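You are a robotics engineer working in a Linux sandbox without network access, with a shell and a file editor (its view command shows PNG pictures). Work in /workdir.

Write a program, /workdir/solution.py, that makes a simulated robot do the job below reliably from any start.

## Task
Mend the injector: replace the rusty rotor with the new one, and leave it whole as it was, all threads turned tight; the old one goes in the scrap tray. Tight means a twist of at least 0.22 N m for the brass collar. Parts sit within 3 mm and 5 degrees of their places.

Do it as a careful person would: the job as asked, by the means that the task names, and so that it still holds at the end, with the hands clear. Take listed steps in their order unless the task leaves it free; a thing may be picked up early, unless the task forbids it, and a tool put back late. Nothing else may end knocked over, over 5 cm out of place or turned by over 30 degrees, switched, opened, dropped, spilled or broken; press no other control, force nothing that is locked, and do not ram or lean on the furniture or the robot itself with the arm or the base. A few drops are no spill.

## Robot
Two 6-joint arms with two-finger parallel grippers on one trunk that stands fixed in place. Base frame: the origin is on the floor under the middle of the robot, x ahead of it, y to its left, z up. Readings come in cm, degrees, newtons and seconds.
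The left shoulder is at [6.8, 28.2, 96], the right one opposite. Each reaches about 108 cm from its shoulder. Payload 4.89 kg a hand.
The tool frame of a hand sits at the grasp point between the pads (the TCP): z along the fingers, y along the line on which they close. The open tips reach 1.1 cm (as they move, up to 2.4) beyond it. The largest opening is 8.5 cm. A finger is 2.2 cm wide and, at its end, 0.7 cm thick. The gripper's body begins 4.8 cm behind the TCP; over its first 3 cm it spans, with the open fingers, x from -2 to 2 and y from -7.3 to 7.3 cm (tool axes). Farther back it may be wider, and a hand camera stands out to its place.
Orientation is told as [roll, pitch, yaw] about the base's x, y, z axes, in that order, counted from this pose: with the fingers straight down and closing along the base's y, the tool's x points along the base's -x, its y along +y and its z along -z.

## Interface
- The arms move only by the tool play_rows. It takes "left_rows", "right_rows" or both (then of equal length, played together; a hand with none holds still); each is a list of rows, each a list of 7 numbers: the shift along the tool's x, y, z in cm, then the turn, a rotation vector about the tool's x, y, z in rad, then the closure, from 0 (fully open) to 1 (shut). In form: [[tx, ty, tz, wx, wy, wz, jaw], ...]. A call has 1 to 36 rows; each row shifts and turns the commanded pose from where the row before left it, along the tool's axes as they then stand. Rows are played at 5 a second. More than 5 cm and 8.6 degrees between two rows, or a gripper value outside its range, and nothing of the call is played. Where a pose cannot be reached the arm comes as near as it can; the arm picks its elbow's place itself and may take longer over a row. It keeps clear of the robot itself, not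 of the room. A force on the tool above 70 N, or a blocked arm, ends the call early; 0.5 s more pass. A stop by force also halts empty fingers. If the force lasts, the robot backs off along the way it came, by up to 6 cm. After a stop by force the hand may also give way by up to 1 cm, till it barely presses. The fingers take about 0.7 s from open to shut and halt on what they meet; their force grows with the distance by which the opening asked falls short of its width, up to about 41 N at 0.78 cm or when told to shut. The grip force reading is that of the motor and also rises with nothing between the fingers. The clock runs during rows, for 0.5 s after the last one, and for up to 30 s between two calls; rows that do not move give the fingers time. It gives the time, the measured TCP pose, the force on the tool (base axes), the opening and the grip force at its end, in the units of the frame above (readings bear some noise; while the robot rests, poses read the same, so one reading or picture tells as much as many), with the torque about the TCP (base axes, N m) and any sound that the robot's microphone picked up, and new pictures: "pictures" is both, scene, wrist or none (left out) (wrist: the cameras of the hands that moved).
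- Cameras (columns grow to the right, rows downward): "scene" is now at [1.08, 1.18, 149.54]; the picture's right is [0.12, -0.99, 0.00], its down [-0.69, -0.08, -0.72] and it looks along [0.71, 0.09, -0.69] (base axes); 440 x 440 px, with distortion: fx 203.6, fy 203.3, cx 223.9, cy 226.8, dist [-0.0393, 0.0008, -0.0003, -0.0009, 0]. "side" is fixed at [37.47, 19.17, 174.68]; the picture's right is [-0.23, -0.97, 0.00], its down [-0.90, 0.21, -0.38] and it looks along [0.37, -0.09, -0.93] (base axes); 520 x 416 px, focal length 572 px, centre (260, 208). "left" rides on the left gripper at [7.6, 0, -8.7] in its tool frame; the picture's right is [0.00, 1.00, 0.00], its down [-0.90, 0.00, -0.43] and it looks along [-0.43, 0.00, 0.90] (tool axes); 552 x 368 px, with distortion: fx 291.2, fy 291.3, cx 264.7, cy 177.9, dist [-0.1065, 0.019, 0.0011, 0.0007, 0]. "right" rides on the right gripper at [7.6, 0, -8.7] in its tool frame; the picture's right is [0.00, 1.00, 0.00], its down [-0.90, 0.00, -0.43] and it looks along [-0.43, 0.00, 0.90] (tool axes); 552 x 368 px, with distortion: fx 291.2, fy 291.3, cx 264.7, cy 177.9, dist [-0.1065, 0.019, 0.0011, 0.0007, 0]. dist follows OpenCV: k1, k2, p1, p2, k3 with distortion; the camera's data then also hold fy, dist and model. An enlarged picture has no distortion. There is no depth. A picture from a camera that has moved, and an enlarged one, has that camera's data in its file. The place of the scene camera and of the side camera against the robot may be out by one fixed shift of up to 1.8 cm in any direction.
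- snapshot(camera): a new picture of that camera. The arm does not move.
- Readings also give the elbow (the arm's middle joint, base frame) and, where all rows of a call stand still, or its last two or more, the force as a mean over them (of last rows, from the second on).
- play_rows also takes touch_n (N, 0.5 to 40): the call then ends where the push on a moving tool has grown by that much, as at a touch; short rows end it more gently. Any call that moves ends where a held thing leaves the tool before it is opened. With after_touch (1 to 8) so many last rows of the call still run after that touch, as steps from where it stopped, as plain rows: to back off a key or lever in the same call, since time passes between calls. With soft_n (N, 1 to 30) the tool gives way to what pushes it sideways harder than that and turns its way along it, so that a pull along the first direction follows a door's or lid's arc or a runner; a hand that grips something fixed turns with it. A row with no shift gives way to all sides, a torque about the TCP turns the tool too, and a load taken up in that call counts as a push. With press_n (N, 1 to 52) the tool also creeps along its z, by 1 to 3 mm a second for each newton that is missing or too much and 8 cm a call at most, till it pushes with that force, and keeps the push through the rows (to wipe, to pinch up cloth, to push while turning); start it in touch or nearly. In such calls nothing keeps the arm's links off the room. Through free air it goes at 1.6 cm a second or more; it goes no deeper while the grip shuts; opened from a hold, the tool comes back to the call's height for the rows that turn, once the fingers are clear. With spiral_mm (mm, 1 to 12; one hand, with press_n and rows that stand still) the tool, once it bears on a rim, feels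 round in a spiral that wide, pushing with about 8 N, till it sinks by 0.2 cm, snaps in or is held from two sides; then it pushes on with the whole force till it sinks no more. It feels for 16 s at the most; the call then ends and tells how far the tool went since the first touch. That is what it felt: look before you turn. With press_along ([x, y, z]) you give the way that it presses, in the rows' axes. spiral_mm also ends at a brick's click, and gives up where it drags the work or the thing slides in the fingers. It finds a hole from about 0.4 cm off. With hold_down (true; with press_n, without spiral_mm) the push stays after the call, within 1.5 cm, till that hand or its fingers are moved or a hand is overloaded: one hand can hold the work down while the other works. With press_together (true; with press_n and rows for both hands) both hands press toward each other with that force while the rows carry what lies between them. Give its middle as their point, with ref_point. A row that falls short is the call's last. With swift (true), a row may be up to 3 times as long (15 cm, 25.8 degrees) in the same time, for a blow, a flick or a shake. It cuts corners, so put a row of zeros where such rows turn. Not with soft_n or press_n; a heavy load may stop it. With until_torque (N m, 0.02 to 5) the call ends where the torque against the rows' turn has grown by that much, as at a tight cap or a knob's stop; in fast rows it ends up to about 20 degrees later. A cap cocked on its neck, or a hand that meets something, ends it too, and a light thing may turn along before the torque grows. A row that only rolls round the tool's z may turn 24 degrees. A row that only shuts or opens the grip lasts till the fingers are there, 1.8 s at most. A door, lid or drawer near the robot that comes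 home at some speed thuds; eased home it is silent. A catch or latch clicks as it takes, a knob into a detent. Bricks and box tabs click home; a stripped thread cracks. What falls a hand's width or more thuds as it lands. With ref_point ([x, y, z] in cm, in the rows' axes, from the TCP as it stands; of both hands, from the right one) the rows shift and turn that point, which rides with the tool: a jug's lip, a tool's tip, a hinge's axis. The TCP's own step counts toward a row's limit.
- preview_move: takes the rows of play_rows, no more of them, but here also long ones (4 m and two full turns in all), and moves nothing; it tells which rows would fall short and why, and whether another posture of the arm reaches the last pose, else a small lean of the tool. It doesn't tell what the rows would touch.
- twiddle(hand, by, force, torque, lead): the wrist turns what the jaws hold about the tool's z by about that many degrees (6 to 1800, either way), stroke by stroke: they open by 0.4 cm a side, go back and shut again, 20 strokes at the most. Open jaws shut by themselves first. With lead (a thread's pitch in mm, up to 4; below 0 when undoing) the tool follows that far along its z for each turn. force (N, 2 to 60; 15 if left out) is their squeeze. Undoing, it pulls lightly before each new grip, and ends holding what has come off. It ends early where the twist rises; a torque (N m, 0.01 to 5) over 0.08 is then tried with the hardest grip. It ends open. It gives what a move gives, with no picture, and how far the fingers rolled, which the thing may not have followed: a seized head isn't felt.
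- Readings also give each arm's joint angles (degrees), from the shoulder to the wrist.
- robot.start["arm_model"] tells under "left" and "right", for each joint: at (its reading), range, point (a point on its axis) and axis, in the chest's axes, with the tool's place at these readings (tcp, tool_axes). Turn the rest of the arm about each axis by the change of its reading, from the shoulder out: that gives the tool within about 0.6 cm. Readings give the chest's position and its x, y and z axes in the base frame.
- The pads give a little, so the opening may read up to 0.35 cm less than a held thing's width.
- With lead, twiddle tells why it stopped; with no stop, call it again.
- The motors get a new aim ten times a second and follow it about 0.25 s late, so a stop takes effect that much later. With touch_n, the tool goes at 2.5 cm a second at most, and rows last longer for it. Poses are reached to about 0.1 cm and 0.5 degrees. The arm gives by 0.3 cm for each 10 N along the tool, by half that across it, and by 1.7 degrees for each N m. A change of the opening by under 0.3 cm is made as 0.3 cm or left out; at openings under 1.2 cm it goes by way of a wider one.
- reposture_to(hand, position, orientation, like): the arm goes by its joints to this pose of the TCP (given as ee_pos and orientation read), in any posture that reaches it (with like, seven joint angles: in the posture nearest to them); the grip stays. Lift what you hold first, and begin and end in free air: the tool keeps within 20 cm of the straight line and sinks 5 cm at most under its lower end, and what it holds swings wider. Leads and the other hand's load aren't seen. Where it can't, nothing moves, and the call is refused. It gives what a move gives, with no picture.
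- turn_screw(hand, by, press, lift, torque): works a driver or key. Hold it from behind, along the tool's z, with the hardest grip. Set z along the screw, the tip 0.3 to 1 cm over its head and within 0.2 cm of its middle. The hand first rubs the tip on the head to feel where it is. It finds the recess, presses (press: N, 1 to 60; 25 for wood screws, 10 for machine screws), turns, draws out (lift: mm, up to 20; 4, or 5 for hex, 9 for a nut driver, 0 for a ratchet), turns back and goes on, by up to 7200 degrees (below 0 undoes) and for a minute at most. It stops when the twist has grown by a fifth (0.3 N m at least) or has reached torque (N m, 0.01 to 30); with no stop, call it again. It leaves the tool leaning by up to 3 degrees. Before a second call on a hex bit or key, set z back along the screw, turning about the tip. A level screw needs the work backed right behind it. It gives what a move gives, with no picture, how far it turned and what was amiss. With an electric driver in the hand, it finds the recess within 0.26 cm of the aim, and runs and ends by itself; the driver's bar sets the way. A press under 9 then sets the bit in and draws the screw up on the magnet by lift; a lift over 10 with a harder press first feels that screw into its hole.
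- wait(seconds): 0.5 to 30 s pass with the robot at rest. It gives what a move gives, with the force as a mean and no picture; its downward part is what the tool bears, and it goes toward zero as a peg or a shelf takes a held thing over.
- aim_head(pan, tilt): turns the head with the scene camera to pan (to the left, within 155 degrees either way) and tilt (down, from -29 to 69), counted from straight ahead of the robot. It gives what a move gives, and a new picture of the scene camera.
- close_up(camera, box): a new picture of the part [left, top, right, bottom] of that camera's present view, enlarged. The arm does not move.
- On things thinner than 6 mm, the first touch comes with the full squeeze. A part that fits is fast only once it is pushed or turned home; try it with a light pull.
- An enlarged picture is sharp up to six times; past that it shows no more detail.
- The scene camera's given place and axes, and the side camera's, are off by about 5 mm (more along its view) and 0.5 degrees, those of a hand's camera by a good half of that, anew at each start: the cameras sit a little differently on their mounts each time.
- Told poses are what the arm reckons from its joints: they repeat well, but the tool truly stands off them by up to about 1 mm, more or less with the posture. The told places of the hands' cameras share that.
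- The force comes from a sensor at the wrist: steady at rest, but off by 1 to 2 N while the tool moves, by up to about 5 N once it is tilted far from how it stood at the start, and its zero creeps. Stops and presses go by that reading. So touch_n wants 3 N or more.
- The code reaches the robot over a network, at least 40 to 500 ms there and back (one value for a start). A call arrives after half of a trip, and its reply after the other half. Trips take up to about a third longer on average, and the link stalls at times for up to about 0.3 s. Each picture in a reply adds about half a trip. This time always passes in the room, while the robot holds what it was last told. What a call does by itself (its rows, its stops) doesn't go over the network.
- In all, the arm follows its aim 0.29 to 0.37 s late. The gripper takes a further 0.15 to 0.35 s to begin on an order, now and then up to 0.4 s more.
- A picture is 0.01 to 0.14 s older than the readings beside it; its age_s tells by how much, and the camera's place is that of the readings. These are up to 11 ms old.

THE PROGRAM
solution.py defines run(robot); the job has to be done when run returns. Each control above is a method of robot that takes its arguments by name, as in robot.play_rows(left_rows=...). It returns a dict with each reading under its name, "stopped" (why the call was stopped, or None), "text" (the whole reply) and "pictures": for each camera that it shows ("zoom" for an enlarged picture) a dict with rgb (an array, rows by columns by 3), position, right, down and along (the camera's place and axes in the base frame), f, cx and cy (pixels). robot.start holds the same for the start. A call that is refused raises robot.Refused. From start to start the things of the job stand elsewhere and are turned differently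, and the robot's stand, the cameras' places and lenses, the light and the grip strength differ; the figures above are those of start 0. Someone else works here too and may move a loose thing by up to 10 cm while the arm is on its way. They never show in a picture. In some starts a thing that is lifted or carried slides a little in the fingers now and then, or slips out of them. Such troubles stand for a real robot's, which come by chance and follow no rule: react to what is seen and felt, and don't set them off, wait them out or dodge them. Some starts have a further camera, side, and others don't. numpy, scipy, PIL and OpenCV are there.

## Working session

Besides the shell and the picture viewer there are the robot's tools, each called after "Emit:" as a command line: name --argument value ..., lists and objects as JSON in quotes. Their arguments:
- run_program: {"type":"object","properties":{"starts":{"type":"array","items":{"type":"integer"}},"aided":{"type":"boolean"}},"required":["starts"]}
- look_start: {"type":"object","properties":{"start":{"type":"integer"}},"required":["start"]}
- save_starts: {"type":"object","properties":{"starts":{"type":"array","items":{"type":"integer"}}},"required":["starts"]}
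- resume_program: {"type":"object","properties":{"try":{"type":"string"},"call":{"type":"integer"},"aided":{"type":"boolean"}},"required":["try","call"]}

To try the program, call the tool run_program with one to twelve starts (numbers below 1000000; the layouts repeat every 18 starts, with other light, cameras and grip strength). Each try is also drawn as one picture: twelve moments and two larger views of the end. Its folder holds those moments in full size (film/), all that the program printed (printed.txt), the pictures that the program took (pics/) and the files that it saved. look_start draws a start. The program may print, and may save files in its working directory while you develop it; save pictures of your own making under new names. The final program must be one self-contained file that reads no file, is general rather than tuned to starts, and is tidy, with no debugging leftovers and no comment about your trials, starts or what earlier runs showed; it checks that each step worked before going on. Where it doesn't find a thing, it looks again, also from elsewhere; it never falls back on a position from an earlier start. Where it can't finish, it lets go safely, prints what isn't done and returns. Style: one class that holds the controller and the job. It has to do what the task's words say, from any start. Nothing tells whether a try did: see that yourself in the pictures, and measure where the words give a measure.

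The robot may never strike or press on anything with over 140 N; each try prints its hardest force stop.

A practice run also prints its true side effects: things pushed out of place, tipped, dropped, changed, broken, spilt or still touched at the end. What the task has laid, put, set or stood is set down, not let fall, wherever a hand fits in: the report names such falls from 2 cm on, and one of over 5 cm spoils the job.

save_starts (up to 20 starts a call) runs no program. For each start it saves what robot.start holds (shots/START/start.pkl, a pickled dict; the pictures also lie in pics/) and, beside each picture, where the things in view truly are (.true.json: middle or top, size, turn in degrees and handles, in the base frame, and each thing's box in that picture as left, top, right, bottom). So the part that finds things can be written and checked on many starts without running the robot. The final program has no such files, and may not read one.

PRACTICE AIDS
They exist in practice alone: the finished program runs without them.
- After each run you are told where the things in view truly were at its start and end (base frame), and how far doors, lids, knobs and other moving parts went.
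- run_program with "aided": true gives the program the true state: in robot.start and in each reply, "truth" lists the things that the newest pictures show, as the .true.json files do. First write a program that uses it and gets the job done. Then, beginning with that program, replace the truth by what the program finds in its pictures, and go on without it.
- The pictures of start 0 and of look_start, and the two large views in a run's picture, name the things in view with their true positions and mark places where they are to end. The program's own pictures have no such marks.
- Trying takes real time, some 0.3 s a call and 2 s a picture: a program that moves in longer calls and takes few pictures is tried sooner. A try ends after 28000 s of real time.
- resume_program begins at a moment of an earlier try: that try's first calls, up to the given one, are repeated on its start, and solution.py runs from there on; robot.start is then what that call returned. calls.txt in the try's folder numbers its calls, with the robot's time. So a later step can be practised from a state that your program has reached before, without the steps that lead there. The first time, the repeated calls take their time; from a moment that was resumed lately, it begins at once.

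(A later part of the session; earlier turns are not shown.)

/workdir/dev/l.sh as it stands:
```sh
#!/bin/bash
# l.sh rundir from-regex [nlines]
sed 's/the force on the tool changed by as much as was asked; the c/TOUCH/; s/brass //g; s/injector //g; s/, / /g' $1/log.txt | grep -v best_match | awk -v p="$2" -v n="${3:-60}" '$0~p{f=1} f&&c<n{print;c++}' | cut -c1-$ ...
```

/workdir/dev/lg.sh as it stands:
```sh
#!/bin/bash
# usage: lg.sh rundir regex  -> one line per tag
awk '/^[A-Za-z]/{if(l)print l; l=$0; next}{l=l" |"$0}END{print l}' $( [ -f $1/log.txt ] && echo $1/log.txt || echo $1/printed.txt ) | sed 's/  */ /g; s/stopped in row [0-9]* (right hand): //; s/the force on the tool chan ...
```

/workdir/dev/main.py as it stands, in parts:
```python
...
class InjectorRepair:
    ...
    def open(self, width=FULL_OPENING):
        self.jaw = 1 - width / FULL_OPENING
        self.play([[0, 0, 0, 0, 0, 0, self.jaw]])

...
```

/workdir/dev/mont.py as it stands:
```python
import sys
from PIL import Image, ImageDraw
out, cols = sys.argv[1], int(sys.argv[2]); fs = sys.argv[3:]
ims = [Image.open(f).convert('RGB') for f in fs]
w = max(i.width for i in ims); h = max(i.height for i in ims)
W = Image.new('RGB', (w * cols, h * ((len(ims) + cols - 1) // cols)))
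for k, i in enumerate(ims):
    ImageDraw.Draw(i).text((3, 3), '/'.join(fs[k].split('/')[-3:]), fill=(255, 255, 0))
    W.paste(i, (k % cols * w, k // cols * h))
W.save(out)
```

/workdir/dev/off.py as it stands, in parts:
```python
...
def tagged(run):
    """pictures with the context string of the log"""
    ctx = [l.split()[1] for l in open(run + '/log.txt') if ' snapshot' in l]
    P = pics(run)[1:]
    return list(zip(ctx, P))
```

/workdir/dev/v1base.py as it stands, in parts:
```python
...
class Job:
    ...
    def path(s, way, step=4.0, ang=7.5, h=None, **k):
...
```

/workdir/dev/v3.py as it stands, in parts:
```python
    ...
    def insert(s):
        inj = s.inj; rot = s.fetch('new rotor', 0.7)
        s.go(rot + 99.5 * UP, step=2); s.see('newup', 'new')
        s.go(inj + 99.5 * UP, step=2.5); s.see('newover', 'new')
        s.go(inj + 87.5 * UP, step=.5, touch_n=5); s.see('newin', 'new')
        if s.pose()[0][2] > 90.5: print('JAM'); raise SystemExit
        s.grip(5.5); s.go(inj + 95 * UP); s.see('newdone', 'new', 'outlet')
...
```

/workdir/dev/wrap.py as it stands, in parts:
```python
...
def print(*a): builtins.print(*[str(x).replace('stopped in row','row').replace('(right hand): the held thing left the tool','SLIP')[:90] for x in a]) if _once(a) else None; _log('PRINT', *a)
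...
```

Emit:
run_program --starts '[138,139,140,141,142,143]'

```text
start 138: the program ran to its end; ended at 474 s after 291 calls; force stops 0; side effects: none; picture: runs/023_start138/film.png
truly, at the start (base frame, cm): new rotor middle [71.1, -13.8, 79.6], turned -135.0 degrees; injector outlet middle [81.3, -2.8, 88.6], turned -135.0 degrees; brass collar middle [81.3, -2.8, 85.7], turned -135.0 degrees; worm scrap top [79.9, 16.2, 74.4], turned -133.0 degrees
truly, at the end (base frame, cm): new rotor middle [81.4, -2.8, 82.6], turned -136.0 degrees; injector outlet middle [81.3, -2.9, 88.6], turned -135.0 degrees; brass collar middle [81.3, -2.8, 85.7], turned 125.0 degrees; rusty rotor middle [80.2, 16.4, 75.4], turned 145.0 degrees; worm scrap top [79.9, 16.2, 74.4], turned -133.0 degrees; scrap tray middle [79.9, 16.2, 75.7], turned -133.0 degrees; injector leaflet middle [106.3, -15.6, 87.3], turned -127.0 degrees
The injector is mended.

start 139: the program ran to its end; ended at 516 s after 290 calls; force stops 0; side effects: none; picture: runs/023_start139/film.png
truly, at the start (base frame, cm): new rotor middle [71.1, -20.9, 79.6], turned -135.0 degrees; injector outlet middle [81.3, -9.9, 88.6], turned -135.0 degrees; brass collar middle [81.3, -9.9, 85.7], turned -135.0 degrees; worm scrap top [79.9, 9.2, 74.4], turned -133.0 degrees
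truly, at the end (base frame, cm): new rotor middle [81.2, -9.9, 82.6], turned -135.0 degrees; injector outlet middle [81.4, -9.9, 88.6], turned -135.0 degrees; brass collar middle [81.3, -9.9, 85.7], turned 132.0 degrees; rusty rotor middle [80.6, 9.1, 75.4], turned 138.0 degrees; worm scrap top [79.9, 9.2, 74.4], turned -133.0 degrees; scrap tray middle [79.9, 9.2, 75.7], turned -133.0 degrees; injector leaflet middle [102.9, -24.2, 87.3], turned -139.0 degrees
The injector is mended.

start 140: the program ran to its end; ended at 623 s after 355 calls; force stops 0; side effects: none; picture: runs/023_start140/film.png
truly, at the start (base frame, cm): new rotor middle [60.5, -24.4, 79.6], turned -135.0 degrees; injector outlet middle [70.7, -13.5, 88.6], turned -135.0 degrees; brass collar middle [70.7, -13.5, 85.7], turned -135.0 degrees; worm scrap top [69.3, 5.6, 74.4], turned -133.0 degrees
truly, at the end (base frame, cm): new rotor middle [70.6, -13.5, 82.6], turned -135.0 degrees; injector outlet middle [70.7, -13.4, 88.6], turned -131.0 degrees; brass collar middle [70.7, -13.5, 85.7], turned 131.0 degrees; rusty rotor middle [70.0, 6.1, 75.4], turned 137.0 degrees; worm scrap top [69.3, 5.6, 74.4], turned -133.0 degrees; scrap tray middle [69.3, 5.6, 75.7], turned -133.0 degrees; injector leaflet middle [88.2, -29.8, 87.3], turned -125.0 degrees
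fit the new rotor: stopped in row 3 (right hand): the held thing left the tool
put the outlet back: stopped in row 5 (right hand): the held thing left the tool
The injector is mended.

start 141: the program ran to its end; ended at 451 s after 285 calls; force stops 0; side effects: none; picture: runs/023_start141/film.png
truly, at the start (base frame, cm): new rotor middle [74.6, -17.3, 79.6], turned -135.0 degrees; injector outlet middle [84.9, -6.4, 88.6], turned -135.0 degrees; brass collar middle [84.9, -6.4, 85.7], turned -135.0 degrees; worm scrap top [83.4, 12.7, 74.4], turned -133.0 degrees
truly, at the end (base frame, cm): new rotor middle [84.8, -6.3, 82.6], turned -135.0 degrees; injector outlet middle [84.9, -6.4, 88.6], turned -133.0 degrees; brass collar middle [84.9, -6.4, 85.7], turned -136.0 degrees; rusty rotor middle [83.8, 12.8, 75.4], turned 137.0 degrees; worm scrap top [83.4, 12.7, 74.4], turned -133.0 degrees; scrap tray middle [83.4, 12.7, 75.7], turned -133.0 degrees; injector leaflet middle [107.1, -22.2, 87.3], turned -133.0 degrees
The injector is mended.

start 142: the program ran to its end; ended at 473 s after 294 calls; force stops 0; side effects: none; picture: runs/023_start142/film.png
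truly, at the start (base frame, cm): new rotor middle [71.1, -27.9, 79.6], turned -135.0 degrees; injector outlet middle [81.3, -17.0, 88.6], turned -135.0 degrees; brass collar middle [81.3, -17.0, 85.7], turned -135.0 degrees; worm scrap top [79.9, 2.1, 74.4], turned -133.0 degrees
truly, at the end (base frame, cm): new rotor middle [81.3, -17.0, 82.6], turned -135.0 degrees; injector outlet middle [81.4, -17.0, 88.6], turned -134.0 degrees; brass collar middle [81.3, -17.0, 85.7], turned 129.0 degrees; rusty rotor middle [80.3, 2.1, 75.4], turned 137.0 degrees; worm scrap top [79.9, 2.1, 74.4], turned -133.0 degrees; scrap tray middle [79.9, 2.1, 75.7], turned -133.0 degrees; injector leaflet middle [101.4, -31.3, 87.3], turned -145.0 degrees
The injector is mended.

start 143: the program ran to its end; ended at 554 s after 328 calls; force stops 0; side effects: none; picture: runs/023_start143/film.png
truly, at the start (base frame, cm): new rotor middle [60.5, -24.4, 79.6], turned -135.0 degrees; injector outlet middle [70.7, -13.5, 88.6], turned -135.0 degrees; brass collar middle [70.7, -13.5, 85.7], turned -135.0 degrees; worm scrap top [69.3, 5.6, 74.4], turned -133.0 degrees
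truly, at the end (base frame, cm): new rotor middle [70.6, -13.5, 82.6], turned -135.0 degrees; injector outlet middle [70.7, -13.4, 88.6], turned -135.0 degrees; brass collar middle [70.7, -13.5, 85.7], turned 134.0 degrees; rusty rotor middle [69.8, 6.1, 75.4], turned 138.0 degrees; worm scrap top [69.3, 5.6, 74.4], turned -133.0 degrees; injector leaflet middle [85.3, -23.0, 87.3], turned -133.0 degrees; scrap tray middle [69.3, 5.6, 75.7], turned -133.0 degrees
lay the rusty rotor in the scrap tray: stopped in row 4 (right hand): the held thing left the tool
lay the rusty rotor in the scrap tray: stopped in row 5 (right hand): the held thing left the tool
The injector is mended.
```

```bash
cd /workdir; for n in 128 134 135; do echo == $n; dev/l.sh runs/022_start$n DROPPED 70 200 | grep -v -E "spot_free|best_box" | awk '{ $0=$0; print }' | sed -E 's/ T \[[^]]*\]//; s/gf [0-9.]+ //' | head -48; done
```

```text
== 128
DROPPED at row 17
PRINT lay the rusty rotor in the scrap tray: test drop
156 _drop_play<open<let_go<back_off t 229.7 [73.51 -7.87 91.0] [-0.2 20.1 -68.2] F [0.2 1.3 0.3] w 1.99 q 77.7  
157 _drop_play<move<back_off t 231.5 [73.53 -7.88 101.17] [-0.1 20.1 -68.2] F [0.4 1.4 -0.2] w 1.99 q 77.7  
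158 _drop_play<move<travel<back_off t 234.8 [67.71 -20.55 103.07] [0.4 -0.1 0.2] F [0.4 0.5 0.1] w 1.99 q 7.0  
159 _drop_play<open<back_off t 236.8 [67.7 -20.53 103.06] [0.4 -0.1 0.2] F [0.2 0.5 0.1] w 8.5 q 7.0  
160 _drop_play<move<travel<feel_height t 238.8 [77.75 -20.49 96.2] [0.4 -0.1 0.2] F [-0.2 0.0 0.2] w 8.5 q 6.0  
161 _drop_play<open<feel_height<scrap_old_rotor t 240.6 [77.74 -20.5 96.21] [0.4 -0.1 0.2] F [-0.1 -0.1 0.3] w 0.0 q 6.0  
162 _drop_play<rest<feel_height<scrap_old_rotor t 241.5 [77.74 -20.5 96.21] [0.4 -0.1 0.2] F [-0.3 0.1 0.3] w 0.0 q 6.0  
163 _drop_play<move<feel_height<scrap_old_rotor t 244.3 [77.65 -20.6 91.36] [-0.1 0.0 0.2] F [-0.2 0.3 0.3] w 0.0 q 6.1  
164 _drop_play<move<lower<feel_height t 246.5 [77.66 -20.6 89.35] [-0.1 -0.1 0.2] F [-0.1 0.2 0.1] w 0.0 q 6.1  
   = lower None 
165 _drop_play<move<feel_height<scrap_old_rotor t 247.7 [77.64 -20.61 96.19] [-0.1 -0.1 0.2] F [0.0 0.0 0.1] w 0.0 q 6.1  
166 _drop_play<open<feel_height<scrap_old_rotor t 249.8 [77.64 -20.6 96.2] [-0.1 -0.1 -0.1] F [-0.1 0.1 -0.1] w 8.46 q 6.4  
   = feel_height None 
168 _drop_play<move<travel<look<survey t 252.1 [67.63 -11.57 105.64] [-0.1 -0.1 -0.1] F [0.1 0.0 -0.1] w 8.46 q 15.2  
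169 _drop_play<rest<snap<look<survey t 253.1 [67.62 -11.57 105.66] [-0.1 -0.1 -0.1] F [0.1 0.1 -0.3] w 8.46 q 15.2  
170 snap<look<survey<find_tray<scrap_old_rotor snapshot | new rotor [67.5 -31.5 79.6] y-135.0 t0 | outlet [64.1 -13.9 76.8] y-135.0 t0 | collar [64.0 -13.9 75.1] y-134.0 t0 | rusty rotor [72.1 -5.2 77
172 _drop_play<move<travel<look<survey t 255.1 [60.63 -20.57 105.79] [-0.1 -0.1 -0.1] F [0.1 0.0 0.0] w 8.46 q 8.3  
173 _drop_play<rest<snap<look<survey t 256.0 [60.64 -20.57 105.79] [-0.1 -0.1 -0.1] F [0.4 0.1 0.1] w 8.46 q 8.3  
174 snap<look<survey<find_tray<scrap_old_rotor snapshot | new rotor [67.5 -31.5 79.6] y-135.0 t0 | outlet [64.1 -13.9 76.8] y-135.0 t0 | collar [64.0 -13.9 75.1] y-134.0 t0 | rusty rotor [72.1 -5.2 77
176 _drop_play<move<travel<look<survey t 258.0 [67.69 -29.54 105.76] [-0.1 0.0 -0.1] F [-0.2 0.2 0.4] w 8.46 q -0.8  
177 _drop_play<rest<snap<look<survey t 259.0 [67.67 -29.52 105.77] [-0.1 -0.1 -0.1] F [-0.1 0.2 0.1] w 8.46 q -0.7  
178 snap<look<survey<find_tray<scrap_old_rotor snapshot | new rotor [67.5 -31.5 79.6] y-135.0 t0 | outlet [64.1 -13.9 76.8] y-135.0 t0 | collar [64.0 -13.9 75.1] y-134.0 t0 | rusty rotor [72.1 -5.2 77
   = spot_tray (array([76.45 -1.35 73.76]) 51) 
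   = spot_lying_rotor (array([71.45 -4.75 76.76]) 150) 
180 _drop_play<move<travel<look<find_fallen_rotor t 263.5 [71.35 -4.63 92.96] [0.2 0.3 50.0] F [0.2 -0.2 0.4] w 8.46 q -30.5  
181 _drop_play<rest<snap<look<find_fallen_rotor t 264.5 [71.35 -4.67 92.98] [0.2 0.2 49.9] F [0.2 -0.1 0.2] w 8.46 q -30.5  
182 snap<look<find_fallen_rotor<scrap_old_rotor snapshot | new rotor [67.5 -31.5 79.6] y-135.0 t0 | outlet [64.1 -13.9 76.8] y-135.0 t0 | collar [64.0 -13.9 75.1] y-134.0 t0 | rusty rotor [72.1 -5.2 7
184 _drop_play<move<travel<look<find_fallen_rotor t 268.9 [71.46 -4.78 92.93] [-0.2 0.0 -49.6] F [-0.1 0.5 0.5] w 8.46 q 69.0  
185 _drop_play<rest<snap<look<find_fallen_rotor t 269.9 [71.45 -4.78 92.93] [-0.2 0.0 -49.5] F [-0.5 0.4 0.6] w 8.46 q 68.9  
186 snap<look<find_fallen_rotor<scrap_old_rotor snapshot | new rotor [67.5 -31.5 79.6] y-135.0 t0 | outlet [64.1 -13.9 76.8] y-135.0 t0 | collar [64.0 -13.9 75.1] y-134.0 t0 | rusty rotor [72.1 -5.2 7
188 _drop_play<move<travel<look<find_fallen_rotor t 272.9 [71.46 -4.83 93.0] [0.4 0.1 -0.3] F [-0.2 0.5 0.6] w 8.46 q 19.5  
189 _drop_play<rest<snap<look<find_fallen_rotor t 273.9 [71.45 -4.82 92.99] [0.4 0.1 -0.3] F [-0.3 0.6 0.7] w 8.46 q 19.5  
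190 snap<look<find_fallen_rotor<scrap_old_rotor snapshot | new rotor [67.5 -31.5 79.6] y-135.0 t0 | outlet [64.1 -13.9 76.8] y-135.0 t0 | collar [64.0 -13.9 75.1] y-134.0 t0 | rusty rotor [72.1 -5.2 7
   = spot_lying_rotor (array([71.25 -4.95 76.76]) 159) 
   = in_tray False 
192 _drop_play<open<take_lying<scrap_old_rotor t 276.8 [71.45 -4.82 92.99] [0.4 0.1 -0.3] F [-0.2 0.3 0.9] w 4.02 q 19.5  
193 _drop_play<move<travel<take_lying<scrap_old_rotor t 282.6 [70.73 -4.76 95.73] [0.1 20.2 159.1] F [0.6 -0.8 0.8] w 4.02 q -136.7  
194 _drop_play<rest<take_lying<scrap_old_rotor t 283.6 [70.72 -4.77 95.73] [0.1 20.2 159.0] F [0.7 -0.9 0.7] w 4.02 q -136.6  
195 _drop_play<move<take_lying<scrap_old_rotor t 291.0 [70.78 -4.78 79.85] [0.3 20.2 159.1] F [-0.1 -1.5 1.8] w 4.02 q -136.6 stopped in row 34 (right hand): the force on the
196 _drop_play<move<take_lying<scrap_old_rotor t 292.6 [70.68 -4.78 95.8] [-0.3 20.0 158.9] F [-0.1 -1.0 0.4] w 4.02 q -136.6  
198 _drop_play<open<take_lying<scrap_old_rotor t 293.6 [70.68 -4.77 95.79] [-0.3 20.0 158.9] F [0.2 -1.0 0.3] w 4.02 q -136.6  
199 _drop_play<move<travel<take_lying<scrap_old_rotor t 295.2 [70.97 -4.96 95.94] [-0.3 8.3 158.9] F [0.1 0.0 0.2] w 4.02 q -138.1  
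200 _drop_play<rest<take_lying<scrap_old_rotor t 296.2 [70.97 -4.96 95.94] [-0.3 8.4 158.9] F [0.0 0.1 0.3] w 4.02 q -138.1  
201 _drop_play<move<take_lying<scrap_old_rotor t 303.8 [70.96 -4.9 79.72] [-0.1 7.9 158.9] F [0.1 -0.2 1.3] w 4.02 q -138.1 stopped in row 35 (right hand): the force on the t
202 _drop_play<move<take_lying<scrap_old_rotor t 305.6 [71.05 -4.91 95.88] [-0.2 7.9 158.9] F [-0.4 -0.1 -0.2] w 4.02 q -138.1  
204 _drop_play<open<take_lying<scrap_old_rotor t 306.6 [71.06 -4.9 95.86] [-0.2 7.9 158.9] F [-0.4 -0.2 0.0] w 4.02 q -138.1  
== 134
DROPPED at row 13
PRINT lay the rusty rotor in the scrap tray: test drop
181 _drop_play<open<let_go<back_off t 267.1 [78.01 8.3 92.54] [0.2 10.7 -46.8] F [1.6 -1.0 0.4] w 2.0 q 69.8  
182 _drop_play<move<back_off t 268.5 [77.89 8.21 98.01] [0.3 10.6 -46.8] F [0.6 0.2 0.2] w 2.0 q 69.8  right hand out of reach approached as far as the arm can: row 3 (row 3
PRINT lay the rusty rotor in the scrap tray: a pose is out of reach
183 _drop_play<open<let_go<back_off t 269.8 [77.85 8.22 97.95] [0.2 10.7 -46.8] F [0.7 -0.1 0.2] w 4.0 q 69.8  
184 _drop_play<move<back_off t 270.7 [77.72 8.04 98.71] [0.4 10.7 -46.8] F [-0.3 0.4 -0.3] w 4.0 q 69.8  right hand out of reach approached as far as the arm can: row 1 (row
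PRINT lay the rusty rotor in the scrap tray: a pose is out of reach
185 _drop_play<open<let_go<back_off t 272.0 [77.73 8.04 98.7] [0.3 10.7 -46.8] F [0.0 0.4 -0.5] w 6.01 q 69.8  
186 _drop_play<move<back_off t 272.9 [77.52 8.02 99.33] [0.4 10.6 -46.8] F [0.4 -0.2 -0.1] w 6.01 q 69.8  right hand out of reach approached as far as the arm can: row 1 (row
PRINT lay the rusty rotor in the scrap tray: a pose is out of reach
187 _drop_play<open<let_go<back_off t 274.1 [77.53 8.02 99.32] [0.4 10.6 -46.8] F [0.4 -0.2 -0.2] w 8.01 q 69.8  
188 _drop_play<move<back_off t 275.0 [77.35 7.89 100.24] [0.6 10.4 -46.7] F [0.2 0.0 0.0] w 8.01 q 69.8  right hand out of reach approached as far as the arm can: row 1 (row 
PRINT lay the rusty rotor in the scrap tray: a pose is out of reach
189 _drop_play<open<let_go<back_off t 276.3 [77.36 7.9 100.25] [0.7 10.4 -46.7] F [0.5 -0.2 -0.1] w 8.47 q 69.8  
190 _drop_play<move<back_off t 277.2 [77.29 7.8 100.57] [0.7 10.4 -46.7] F [0.3 -0.3 -0.3] w 8.47 q 69.7  right hand out of reach approached as far as the arm can: row 1 (row
PRINT take the hand away: a pose is out of reach
191 _drop_play<open<let_go<back_off t 278.1 [77.26 7.82 100.6] [0.7 10.4 -46.7] F [0.4 -0.2 -0.3] w 8.47 q 69.8  
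192 _drop_play<move<back_off t 279.0 [77.18 7.81 100.84] [0.7 10.4 -46.7] F [1.1 0.1 -0.4] w 8.47 q 69.8  right hand out of reach approached as far as the arm can: row 1 (row 
PRINT take the hand away: a pose is out of reach
193 _drop_play<open<let_go<back_off t 279.9 [77.17 7.8 100.83] [0.7 10.4 -46.7] F [1.0 0.3 -0.2] w 8.47 q 69.8  
194 _drop_play<move<back_off t 280.7 [77.07 7.66 101.02] [0.6 10.4 -46.7] F [1.0 0.0 -0.2] w 8.47 q 69.7  right hand out of reach approached as far as the arm can: row 1 (ro
PRINT take the hand away: a pose is out of reach
195 _drop_play<open<let_go<back_off t 281.8 [77.07 7.66 101.06] [0.7 10.4 -46.7] F [0.8 0.8 -0.1] w 8.47 q 69.7  
196 _drop_play<move<back_off t 282.8 [76.92 7.64 101.26] [0.4 10.0 -46.7] F [1.1 0.1 -0.1] w 8.47 q 69.9  
197 _drop_play<move<travel<back_off t 285.4 [71.26 -2.74 103.35] [-0.3 -0.2 0.1] F [1.2 0.1 -0.2] w 8.47 q 21.0  
198 _drop_play<open<back_off t 286.3 [71.25 -2.75 103.39] [-0.4 -0.1 0.0] F [1.0 0.4 0.1] w 8.47 q 21.0  
199 _drop_play<open<let_go<back_off t 287.2 [71.25 -2.75 103.39] [-0.4 -0.1 0.0] F [1.3 0.1 -0.5] w 8.47 q 21.0  
200 _drop_play<move<back_off t 288.0 [71.25 -2.75 103.39] [0.2 -0.1 0.0] F [0.8 0.3 0.3] w 8.47 q 20.8  
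201 _drop_play<move<travel<back_off t 289.3 [71.34 -2.73 103.28] [0.1 -0.1 0.0] F [0.0 0.4 0.4] w 8.47 q 20.8  
202 _drop_play<open<back_off t 290.2 [71.34 -2.73 103.29] [0.1 -0.1 0.0] F [0.4 0.2 0.7] w 8.47 q 20.8  
PRINT Not done: lay the rusty rotor in the scrap tray; fit the new rotor; put the outlet back; tighten the collar
== 135
DROPPED at row 5
PRINT lay the rusty rotor in the scrap tray: test drop
152 _drop_play<open<let_go<back_off t 231.2 [78.2 -1.96 96.9] [-0.1 -26.7 -22.0] F [1.4 -0.5 1.1] w 2.0 q 44.0  
153 _drop_play<move<back_off t 232.4 [78.23 -1.98 101.52] [0.0 -26.7 -22.0] F [1.9 -0.7 0.7] w 2.0 q 44.0  
154 _drop_play<move<travel<back_off t 234.6 [71.46 -9.89 103.42] [0.4 -0.1 0.2] F [0.2 0.4 0.5] w 2.0 q 15.2  
155 _drop_play<open<back_off t 236.2 [71.45 -9.88 103.48] [0.4 0.0 0.2] F [-0.1 0.9 0.1] w 8.53 q 15.2  
156 _drop_play<move<travel<feel_height t 238.2 [81.39 -9.93 96.53] [0.4 0.0 0.2] F [0.1 0.3 0.5] w 8.53 q 13.3  
157 _drop_play<open<feel_height<scrap_old_rotor t 239.9 [81.38 -9.9 96.55] [0.0 -0.1 0.2] F [0.4 0.4 0.1] w 0.0 q 13.4  
158 _drop_play<rest<feel_height<scrap_old_rotor t 240.9 [81.38 -9.9 96.55] [0.0 -0.1 0.2] F [0.4 0.3 0.2] w 0.0 q 13.4  
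159 _drop_play<move<feel_height<scrap_old_rotor t 243.7 [81.42 -9.9 91.93] [0.0 0.0 0.2] F [0.4 0.0 0.7] w 0.0 q 13.4  
160 _drop_play<move<lower<feel_height t 245.9 [81.43 -9.91 89.76] [0.0 -0.1 0.2] F [0.0 0.4 1.0] w 0.0 q 13.4  
   = lower None 
161 _drop_play<move<feel_height<scrap_old_rotor t 247.1 [81.48 -9.89 96.65] [0.0 0.1 -0.2] F [0.2 0.5 0.1] w 0.0 q 13.8  
162 _drop_play<open<feel_height<scrap_old_rotor t 249.5 [81.48 -9.9 96.69] [0.0 0.2 -0.3] F [0.3 0.5 0.3] w 8.53 q 13.9  
   = feel_height None 
164 _drop_play<move<travel<look<survey t 251.8 [71.5 -0.85 106.17] [0.0 0.2 -0.3] F [-0.1 0.8 -0.3] w 8.53 q 22.4  
165 _drop_play<rest<snap<look<survey t 252.8 [71.51 -0.87 106.17] [0.1 0.2 -0.3] F [-0.4 1.0 0.5] w 8.53 q 22.4  
166 snap<look<survey<find_tray<scrap_old_rotor snapshot | new rotor [71.1 -20.9 79.6] y-135.0 t0 | outlet [67.6 -3.3 76.8] y-135.0 t0 | collar [67.6 -3.3 75.1] y-135.0 t0 | rusty rotor [92.0 2.1 75.0]
168 _drop_play<move<travel<look<survey t 255.0 [64.41 -9.94 106.14] [0.1 0.2 0.2] F [0.3 0.6 0.4] w 8.53 q 17.0  
169 _drop_play<rest<snap<look<survey t 256.0 [64.42 -9.93 106.13] [0.0 0.2 0.2] F [0.3 1.0 0.4] w 8.53 q 16.9  
170 snap<look<survey<find_tray<scrap_old_rotor snapshot | new rotor [71.1 -20.9 79.6] y-135.0 t0 | outlet [67.6 -3.3 76.8] y-135.0 t0 | collar [67.6 -3.3 75.1] y-135.0 t0 | rusty rotor [92.0 2.1 75.0]
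172 _drop_play<move<travel<look<survey t 258.3 [71.45 -18.88 106.13] [0.1 -0.2 0.2] F [-0.1 0.6 0.6] w 8.53 q 8.1  
173 _drop_play<rest<snap<look<survey t 259.3 [71.44 -18.85 106.14] [0.0 -0.3 0.2] F [-0.1 0.5 0.0] w 8.53 q 8.1  
174 snap<look<survey<find_tray<scrap_old_rotor snapshot | new rotor [71.1 -20.9 79.6] y-135.0 t0 | outlet [67.6 -3.3 76.8] y-135.0 t0 | collar [67.6 -3.3 75.1] y-135.0 t0 | rusty rotor [92.0 2.1 75.0]
   = spot_tray (array([80.22  9.31 74.1 ]) 48) 
   = spot_lying_rotor (array([91.62  1.91 76.1 ]) 168) 
175 reachable<look<find_fallen_rotor<scrap_old_rotor PREVIEW right hand would fall short: row 3 (row 3: joint 3 at its end (1 is at the shoulder); short by 8.2 cm and 13.0 degrees; no clear posture re
177 _drop_play<move<travel<look<find_fallen_rotor t 264.4 [88.99 -1.35 91.71] [0.2 -15.0 49.8] F [1.1 0.4 0.6] w 8.53 q -33.4  
178 _drop_play<rest<snap<look<find_fallen_rotor t 265.5 [88.99 -1.36 91.73] [0.2 -15.0 49.8] F [0.9 0.2 0.6] w 8.53 q -33.4  
179 snap<look<find_fallen_rotor<scrap_old_rotor snapshot | new rotor [71.1 -20.9 79.6] y-135.0 t0 | outlet [67.6 -3.3 76.8] y-135.0 t0 | collar [67.6 -3.3 75.1] y-135.0 t0 | rusty rotor [92.0 2.1 75.0
180 reachable<look<find_fallen_rotor<scrap_old_rotor PREVIEW right hand would fall short: row 3 4 5 6 (row 3: joint 3 at its end (1 is at the shoulder); short by 0.4 cm and 6.0 degrees; no clear postu
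181 reachable<look<find_fallen_rotor<scrap_old_rotor PREVIEW right hand would fall short: row 4 5 (row 4: joint 3 at its end (1 is at the shoulder); short by 0.5 cm and 6.0 degrees; no clear posture r
182 reachable<look<find_fallen_rotor<scrap_old_rotor PREVIEW right hand would fall short: row 6 (row 6: joint 3 at its end (1 is at the shoulder); short by 1.0 cm and 9.0 degrees; no clear posture rea
183 _drop_play<rest<snap<look<find_fallen_rotor t 267.3 [88.99 -1.36 91.73] [0.2 -15.0 49.8] F [1.0 0.4 0.7] w 8.53 q -33.4  
184 snap<look<find_fallen_rotor<scrap_old_rotor snapshot | new rotor [71.1 -20.9 79.6] y-135.0 t0 | outlet [67.6 -3.3 76.8] y-135.0 t0 | collar [67.6 -3.3 75.1] y-135.0 t0 | rusty rotor [92.0 2.1 75.0
185 reachable<look<find_fallen_rotor<scrap_old_rotor PREVIEW right hand would fall short: row 2 3 (row 2: joint 3 at its end (1 is at the shoulder); short by 1.0 cm and 11.0 degrees; no clear posture 
187 _drop_play<move<travel<look<find_fallen_rotor t 271.1 [87.39 1.9 91.76] [0.0 -15.3 -0.1] F [1.1 0.1 1.0] w 8.53 q 20.9  
188 _drop_play<rest<snap<look<find_fallen_rotor t 272.1 [87.39 1.89 91.77] [0.0 -15.3 -0.1] F [1.6 0.2 1.4] w 8.53 q 20.8  
189 snap<look<find_fallen_rotor<scrap_old_rotor snapshot | new rotor [71.1 -20.9 79.6] y-135.0 t0 | outlet [67.6 -3.3 76.8] y-135.0 t0 | collar [67.6 -3.3 75.1] y-135.0 t0 | rusty rotor [92.0 2.1 75.0
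   = spot_lying_rotor (array([92.42  2.11 75.1 ]) 168) 
   = in_tray False 
190 reachable<take_lying<scrap_old_rotor PREVIEW right hand would fall short: row 3 4 5 6 7 8 9 (row 3: joint 3 at its end (1 is at the shoulder); short by 0.8 cm and 19.0 degrees; another posture of 
191 reachable<take_lying<scrap_old_rotor PREVIEW right hand would fall short: row 3 4 5 6 7 8 9 10 11 (row 3: joint 3 at its end (1 is at the shoulder); short by 0.4 cm and 6.0 degrees; no clear postu
192 reachable<take_lying<scrap_old_rotor PREVIEW right hand would fall short: row 1 2 3 4 (row 1: joint 3 at its end (1 is at the shoulder); short by 2.2 cm and 11.0 degrees; no clear posture reaches 
193 reachable<take_lying<scrap_old_rotor PREVIEW right hand would fall short: row 1 2 3 4 (row 1: joint 3 at its end (1 is at the shoulder); short by 1.8 cm and 7.0 degrees; no clear posture reaches t
194 reachable<take_lying<scrap_old_rotor PREVIEW right hand would fall short: row 3 4 5 6 7 8 9 (row 3: joint 3 at its end (1 is at the shoulder); short by 0.5 cm and 12.0 degrees; another posture of 
195 reachable<take_lying<scrap_old_rotor PREVIEW right hand would fall short: row 4 5 6 7 8 9 10 (row 4: joint 3 at its end (1 is at the shoulder); short by 0.7 cm and 19.0 degrees; another posture of
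196 reachable<take_lying<scrap_old_rotor PREVIEW right hand would fall short: row 1 2 3 4 (row 1: joint 3 at its end (1 is at the shoulder); short by 3.2 cm and 12.0 degrees; no clear posture reaches 
```

```bash
cd /workdir; f() { dev/l.sh runs/022_start$1 DROPPED 400 420 | grep -E "$2" | sed -E 's/ T \[[^]]*\]//; s/gf [0-9.]+ //; s/_drop_play<//; s/\| outlet[^|]*\| collar[^|]*//' | cut -c1-200| head -$3; }; echo == 128; f 128 "= (spot_l|in_tray|lower)|PRINT|grasp|take_lying.*stopped|snap<scrap|snap<look<find_f" 30; for n in 127 131 132; do echo == $n; f $n "= (spot_l|spot_n|head_end|lower)|PRINT|grasp|take_lying.*stopped|snap<look<find_f" 22; done
```

```text
== 128
PRINT lay the rusty rotor in the scrap tray: test drop
   = lower None 
   = spot_lying_rotor (array([71.45 -4.75 76.76]) 150) 
181 rest<snap<look<find_fallen_rotor t 264.5 [71.35 -4.67 92.98] [0.2 0.2 49.9] F [0.2 -0.1 0.2] w 8.46 q -30.5  
182 snap<look<find_fallen_rotor<scrap_old_rotor snapshot | new rotor [67.5 -31.5 79.6] y-135.0 t0 | rusty rotor [72.1 -5.2 77.0] y-65.0 t109 | scrap tray [76.1 -1.5 75.7] y-131.0 t0
185 rest<snap<look<find_fallen_rotor t 269.9 [71.45 -4.78 92.93] [-0.2 0.0 -49.5] F [-0.5 0.4 0.6] w 8.46 q 68.9  
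186 snap<look<find_fallen_rotor<scrap_old_rotor snapshot | new rotor [67.5 -31.5 79.6] y-135.0 t0 | rusty rotor [72.1 -5.2 77.0] y-65.0 t109 | scrap tray [76.1 -1.5 75.7] y-131.0 t0
189 rest<snap<look<find_fallen_rotor t 273.9 [71.45 -4.82 92.99] [0.4 0.1 -0.3] F [-0.3 0.6 0.7] w 8.46 q 19.5  
190 snap<look<find_fallen_rotor<scrap_old_rotor snapshot | new rotor [67.5 -31.5 79.6] y-135.0 t0 | rusty rotor [72.1 -5.2 77.0] y-65.0 t109 | scrap tray [76.1 -1.5 75.7] y-131.0 t0
   = spot_lying_rotor (array([71.25 -4.95 76.76]) 159) 
   = in_tray False 
195 move<take_lying<scrap_old_rotor t 291.0 [70.78 -4.78 79.85] [0.3 20.2 159.1] F [-0.1 -1.5 1.8] w 4.02 q -136.6 stopped in row 34 (right hand): the force on the tool change 
201 move<take_lying<scrap_old_rotor t 303.8 [70.96 -4.9 79.72] [-0.1 7.9 158.9] F [0.1 -0.2 1.3] w 4.02 q -138.1 stopped in row 35 (right hand): the force on the tool change 
207 move<take_lying<scrap_old_rotor t 321.4 [71.78 -5.21 79.89] [0.0 20.2 -21.1] F [0.7 1.2 1.1] w 4.02 q 34.5 stopped in row 34 (right hand): the force on the tool change 
213 move<take_lying<scrap_old_rotor t 334.1 [71.57 -4.92 79.72] [-0.4 7.9 -21.2] F [0.2 0.8 1.5] w 4.02 q 38.6 stopped in row 35 (right hand): the force on the tool change 
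219 move<take_lying<scrap_old_rotor t 351.9 [67.92 -3.59 79.61] [-0.2 20.1 159.1] F [0.0 -0.6 1.0] w 4.02 q -134.9 stopped in row 35 (right hand): the force on the tool change 
225 move<take_lying<scrap_old_rotor t 364.9 [68.32 -3.62 79.63] [-0.3 7.6 158.9] F [-0.4 -0.2 0.6] w 4.02 q -136.3 stopped in row 35 (right hand): the force on the tool change 
231 move<take_lying<scrap_old_rotor t 382.8 [74.5 -6.22 78.92] [0.0 19.8 -20.9] F [-0.3 1.1 0.1] w 4.02 q 33.3 stopped in row 36 (right hand): the force on the tool change 
237 move<take_lying<scrap_old_rotor t 396.3 [74.35 -6.18 79.02] [-0.1 8.0 -21.2] F [-0.1 0.6 1.6] w 4.02 q 37.1 stopped in row 36 (right hand): the force on the tool change 
244 move<take_lying<scrap_old_rotor t 416.1 [66.37 -3.1 76.43] [0.1 20.0 159.0] F [0.9 -0.8 1.5] w 4.02 q -133.7 stopped in row 5 (right hand): the force on the tool changed 
246 open<grasp<pick<take_lying t 418.6 [66.34 -3.1 76.83] [0.1 20.0 159.0] F [0.1 -0.6 0.6] w 0.0 q -133.8  
PRINT lay the rusty rotor in the scrap tray: the fingers did not close on the rusty rotor
   = lower None 
   = spot_lying_rotor (array([72.65 -4.55 76.76]) 150) 
272 rest<snap<look<find_fallen_rotor t 458.5 [72.6 -4.53 92.95] [-0.1 -0.1 50.2] F [-0.2 -0.2 0.5] w 8.5 q -30.9  
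273 snap<look<find_fallen_rotor<scrap_old_rotor snapshot | new rotor [67.5 -31.5 79.6] y-135.0 t0 | rusty rotor [73.1 -5.1 77.0] y-76.0 t109 | scrap tray [77.3 -1.6 75.7] y-134.0 t0
276 rest<snap<look<find_fallen_rotor t 463.9 [72.62 -4.53 92.95] [0.1 -0.1 -50.0] F [-0.2 0.2 0.5] w 8.5 q 69.3  
277 snap<look<find_fallen_rotor<scrap_old_rotor snapshot | new rotor [67.5 -31.5 79.6] y-135.0 t0 | rusty rotor [73.1 -5.1 77.0] y-76.0 t109 | scrap tray [77.3 -1.6 75.7] y-134.0 t0
280 rest<snap<look<find_fallen_rotor t 467.8 [72.61 -4.56 92.98] [0.0 0.3 -0.1] F [-0.1 0.0 0.2] w 8.5 q 19.4  
281 snap<look<find_fallen_rotor<scrap_old_rotor snapshot | new rotor [67.5 -31.5 79.6] y-135.0 t0 | rusty rotor [73.1 -5.1 77.0] y-76.0 t109 | scrap tray [77.3 -1.6 75.7] y-134.0 t0
== 127
PRINT fit the new rotor: test drop
   = lower None 
   = spot_new_rotor [62.11 -7.77 85.09] 
292 open<grasp<pick<take_upright t 415.1 [62.26 -8.43 85.69] [0.1 0.4 -0.1] F [0.8 0.3 -0.8] w 0.0 q 19.1  
PRINT fit the new rotor: the fingers did not close on the new rotor
   = lower None 
   = spot_new_rotor [62.11 -7.77 85.09] 
332 open<grasp<pick<take_upright t 468.1 [62.24 -8.4 85.83] [0.0 -0.2 0.2] F [0.4 0.5 0.0] w 0.0 q 18.9  
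PRINT fit the new rotor: the fingers did not close on the new rotor
   = lower None 
   = spot_new_rotor [62.11 -7.77 85.09] 
372 open<grasp<pick<take_upright t 521.1 [62.22 -8.44 85.74] [-0.1 -0.1 -0.4] F [0.1 0.2 -0.5] w 0.0 q 19.4  
PRINT fit the new rotor: the fingers did not close on the new rotor
   = lower None 
   = spot_new_rotor [62.11 -7.77 85.09] 
412 open<grasp<pick<take_upright t 573.9 [62.25 -8.44 85.75] [0.2 0.0 0.1] F [0.7 0.1 -1.0] w 0.0 q 18.8  
PRINT fit the new rotor: the fingers did not close on the new rotor
PRINT Not done: fit the new rotor; put the outlet back; tighten the collar
== 131
PRINT fit the new rotor: test drop
   = lower None 
   = spot_new_rotor [ 54.7  -16.73  85.18] 
PRINT fit the new rotor: the new rotor's head is not seen from close by
   = lower None 
   = spot_new_rotor [ 54.7  -16.58  85.18] 
PRINT fit the new rotor: the new rotor's head is not seen from close by
   = lower None 
   = spot_new_rotor [ 54.7  -16.58  85.18] 
PRINT fit the new rotor: the new rotor's head is not seen from close by
   = lower None 
   = spot_new_rotor [ 54.7  -16.73  85.18] 
PRINT fit the new rotor: the new rotor's head is not seen from close by
   = lower None 
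   = spot_new_rotor [ 54.7  -16.73  85.18] 
PRINT fit the new rotor: the new rotor's head is not seen from close by
PRINT Not done: fit the new rotor; put the outlet back; tighten the collar
== 132
PRINT fit the new rotor: test drop
   = lower None 
   = spot_new_rotor None 
   = spot_new_rotor None 
   = spot_new_rotor None 
   = spot_new_rotor None 
   = spot_new_rotor None 
   = spot_lying_rotor None 
   = spot_lying_rotor None 
   = spot_lying_rotor None 
   = spot_lying_rotor None 
   = spot_lying_rotor None 
PRINT fit the new rotor: the new rotor is not in sight
   = lower None 
   = spot_new_rotor None 
   = spot_new_rotor None 
   = spot_new_rotor None 
   = spot_new_rotor None 
   = spot_new_rotor None 
   = spot_lying_rotor None 
   = spot_lying_rotor None 
   = spot_lying_rotor None 
```

```bash
cd /workdir; cat dev/slips.sh; cat > /tmp/a.py <<'E'
import sys; sys.path.insert(0,'/workdir/dev')
from off import *
out=[]
for n in (127,131,132):
    run=f'/workdir/runs/022_start{n}'
    tg=tagged(run)
    L=[l for l in open(run+'/log.txt') if ' snapshot' in l]
    idx=[i for i,(c,p) in enumerate(tg) if 'take_new_rotor' in c and 'survey' in c]
    i=idx[3]
    print(n, L[i][:400]); 
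    out+= [tg[j][1]['file'] for j in idx[3:6]]
print(' '.join(out)); open('/tmp/files','w').write(' '.join(out))
E
python3 /tmp/a.py; python3 dev/mont.py /tmp/m.png 3 $(cat /tmp/files)
```

```text
for d in "$@"; do echo "== $d"; dev/lg.sh $d 'LOST2|MOVED|STOP|REACH|JAM' | sed 's/ F \[.*gf [0-9.]*//; s/ rel \[[^]]*\]//g; s/the held thing.*/left/' | cut -c1-400; dev/lg.sh $d 'gripped|lift|carried|rusty|pulled|over|newup|newover|outletup|outletover' | python3 -c "
import sys,re
o=[];last=None
for l in sys.stdin:
    m=re.search(r'\| (outlet|rusty rotor|new rotor) \[.*?tilt (\d+) .*?rel \[(.*?)\]',l)
    if m:
        tag=l.split()[0]; v=[float(x) for x in m[3].split()]; t=int(m[2]); t=90-t if t>60 else t
        if tag in('gripped','rusty'): last=(v,t)
        elif last and (max(abs(a-b) for a,b in zip(v,last[0]))>.35 or abs(t-last[1])>2): o.append(f'SLIDE {tag} {m[1]} {last} -> {v} {t}')
if o: print('\n'.join(o))"; done
127 223 snap<look<survey<take_new_rotor<fit_new_rotor snapshot | new rotor [64.1, -13.9, 79.6] y-136.0 t0 | injector outlet [60.5, 3.8, 76.8] y-135.0 t0 | brass collar [60.5, 3.8, 75.1] y129.0 t0 | rusty rotor [73.0, 16.3, 75.4] y145.0 t90 | scrap tray [72.8, 16.3, 75.7] y-133.0 t0

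131 221 snap<look<survey<take_new_rotor<fit_new_rotor snapshot | new rotor [57.3, -24.1, 75.0] y150.0 t90 | injector outlet [49.8, 0.3, 76.8] y-134.0 t0 | brass collar [49.8, 0.3, 75.1] y130.0 t0 | rusty rotor [62.4, 13.0, 75.4] y145.0 t90 | scrap tray [62.2, 12.7, 75.7] y-133.0 t0

132 221 snap<look<survey<take_new_rotor<fit_new_rotor snapshot | new rotor [76.8, -16.3, 75.0] y-30.0 t90 | injector outlet [53.3, 3.7, 76.8] y-135.0 t0 | brass collar [53.3, 3.7, 75.1] y131.0 t0 | rusty rotor [66.1, 16.2, 75.4] y145.0 t90 | scrap tray [65.8, 16.3, 75.7] y-133.0 t0

/workdir/runs/022_start127/pics/259_right.png /workdir/runs/022_start127/pics/263_right.png /workdir/runs/022_start127/pics/267_right.png /workdir/runs/022_start131/pics/255_right.png /workdir/runs/022_start131/pics/259_right.png /workdir/runs/022_start131/pics/264_right.png /workdir/runs/022_start132/pics/256_right.png /workdir/runs/022_start132/pics/260_right.png /workdir/runs/022_start132/pics/264_right.png
```

View /tmp/m.png

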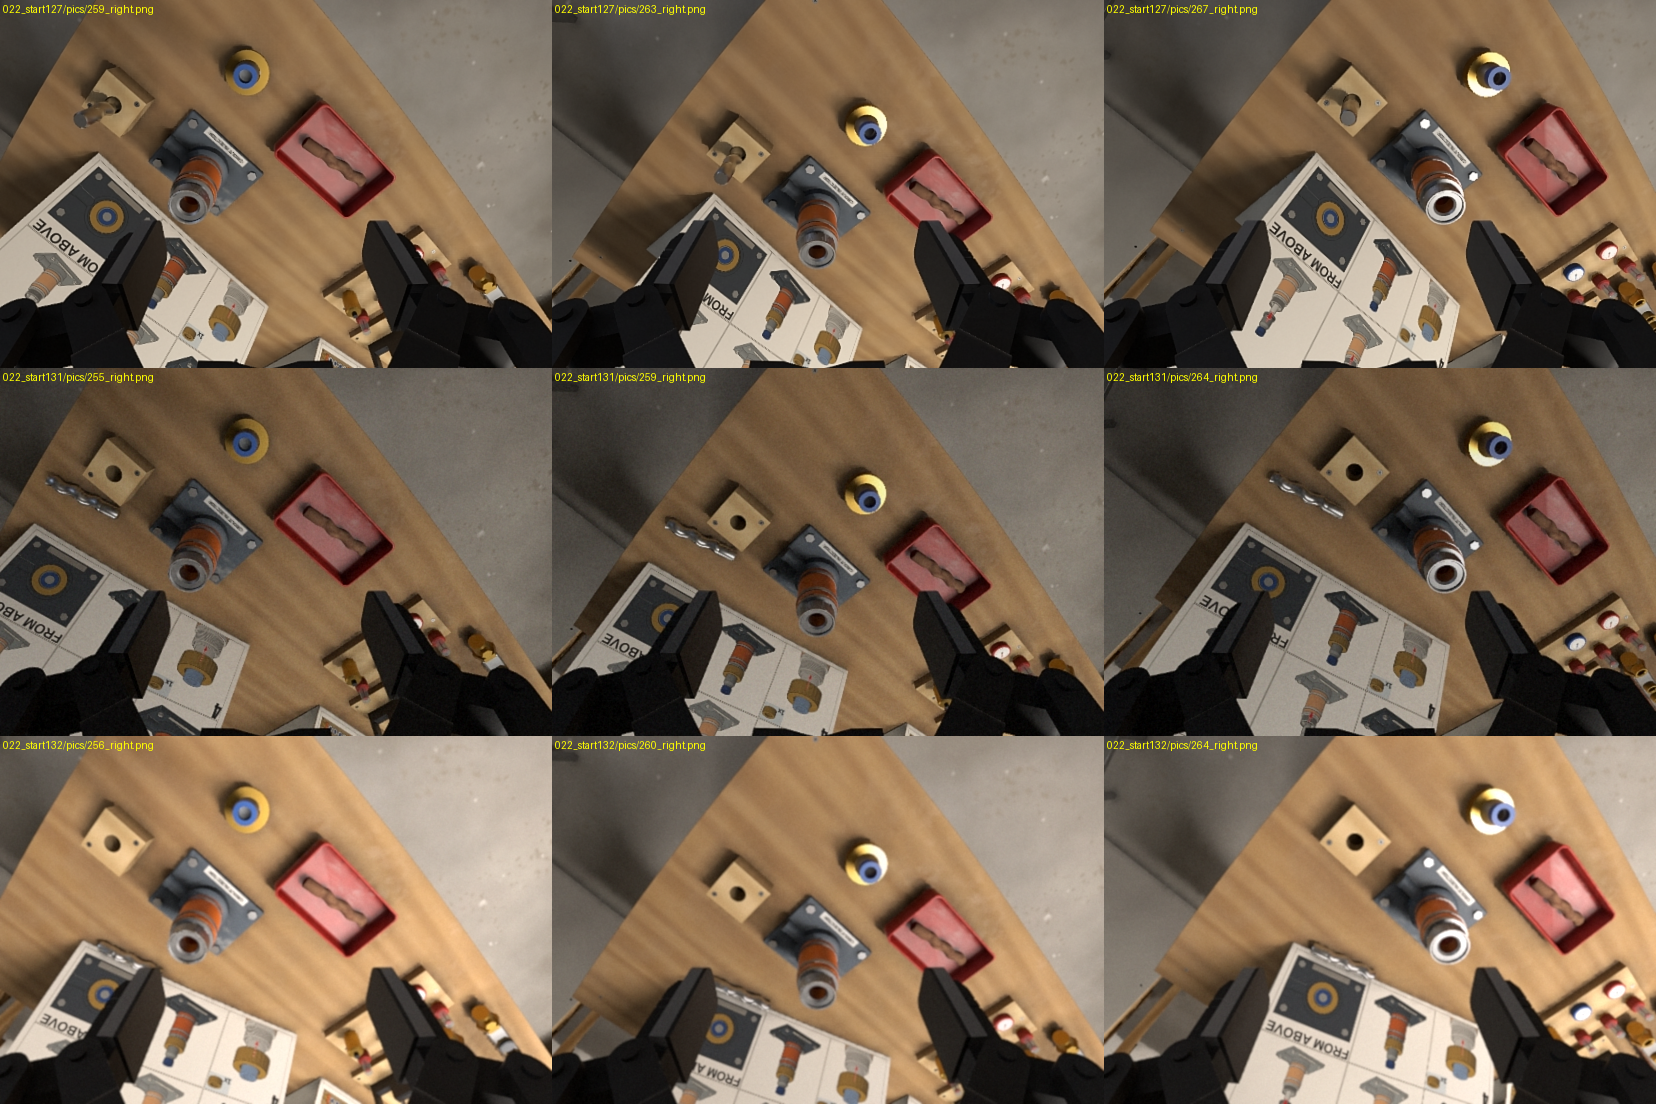

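```bash
cd /workdir; cat > /tmp/b.py <<'E'
import glob,re,numpy as np
np.set_printoptions(precision=2,suppress=True)
res=[]
for f in sorted(glob.glob('runs/02[012]_*/log.txt')+glob.glob('runs/019_*/log.txt')):
    L=open(f).read().split('\n'); cur=[]
    for i,l in enumerate(L):
        if '= best_match' in l and 'take_new_rotor' in L[i-1]:
            v=[float(x) for x in re.findall(r'-?\d+\.\d*',l.replace('np.float64','').replace('float32',''))]
            cur.append(v)
            if len(cur)==3:
                a=np.array(cur); res.append((f[5:17],np.ptp(a[:,:2],axis=0).max(),a[:,3].min(),a[:,3].max())); cur=[]
res.sort(key=lambda r:r[1])
print(len(res)); 
for r in res[::6]+res[-22:]: print(r[0],'%.2f %.2f %.2f'%r[1:])
E
python3 /tmp/b.py; grep -h "held thing left" runs/01[6-9]*/log.txt runs/02[012]*/log.txt | grep -v PRINT | awk '{print $2}' | sed 's/_drop_play<//' | sort | uniq -c
```

```text
35
021_start105 0.03 0.69 0.90
022_start127 0.07 0.63 0.91
022_start132 0.08 0.56 0.90
021_start123 0.10 0.65 0.91
021_start122 0.15 0.68 0.92
022_start131 1.85 0.07 0.18
022_start128 0.08 0.64 0.91
021_start125 0.10 0.62 0.92
022_start136 0.10 0.60 0.91
022_start133 0.10 0.65 0.92
021_start119 0.10 0.70 0.92
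021_start123 0.10 0.65 0.91
021_start124 0.10 0.58 0.92
022_start137 0.10 0.66 0.91
019_start101 0.10 0.89 0.90
021_start117 0.12 0.61 0.91
022_start136 0.13 0.59 0.90
021_start122 0.15 0.68 0.92
021_start55/ 0.20 0.47 0.81
022_start127 1.73 0.32 0.61
022_start127 1.75 0.32 0.63
022_start127 1.75 0.33 0.62
022_start127 1.78 0.32 0.61
022_start131 1.85 0.07 0.18
022_start131 2.80 0.11 0.18
022_start131 2.80 0.10 0.18
022_start131 2.80 0.12 0.18
022_start131 2.80 0.14 0.17
      7 move<carry<fit_new_rotor
      2 move<carry<stand<put_outlet_aside
      3 move<carry<stand<put_outlet_back
      2 move<carry<stand_outlet<put_outlet_aside
      3 move<draw_old_rotor<scrap_old_rotor
      1 move<lower<fit_new_rotor
      1 move<pick<take_upright<take_new_rotor
      1 move<take<draw_old_rotor<scrap_old_rotor
      1 move<take<take_upright<take_new_rotor<fit_new_rotor
      1 move<travel<look<survey<scrap_old_rotor
      1 stopped
```

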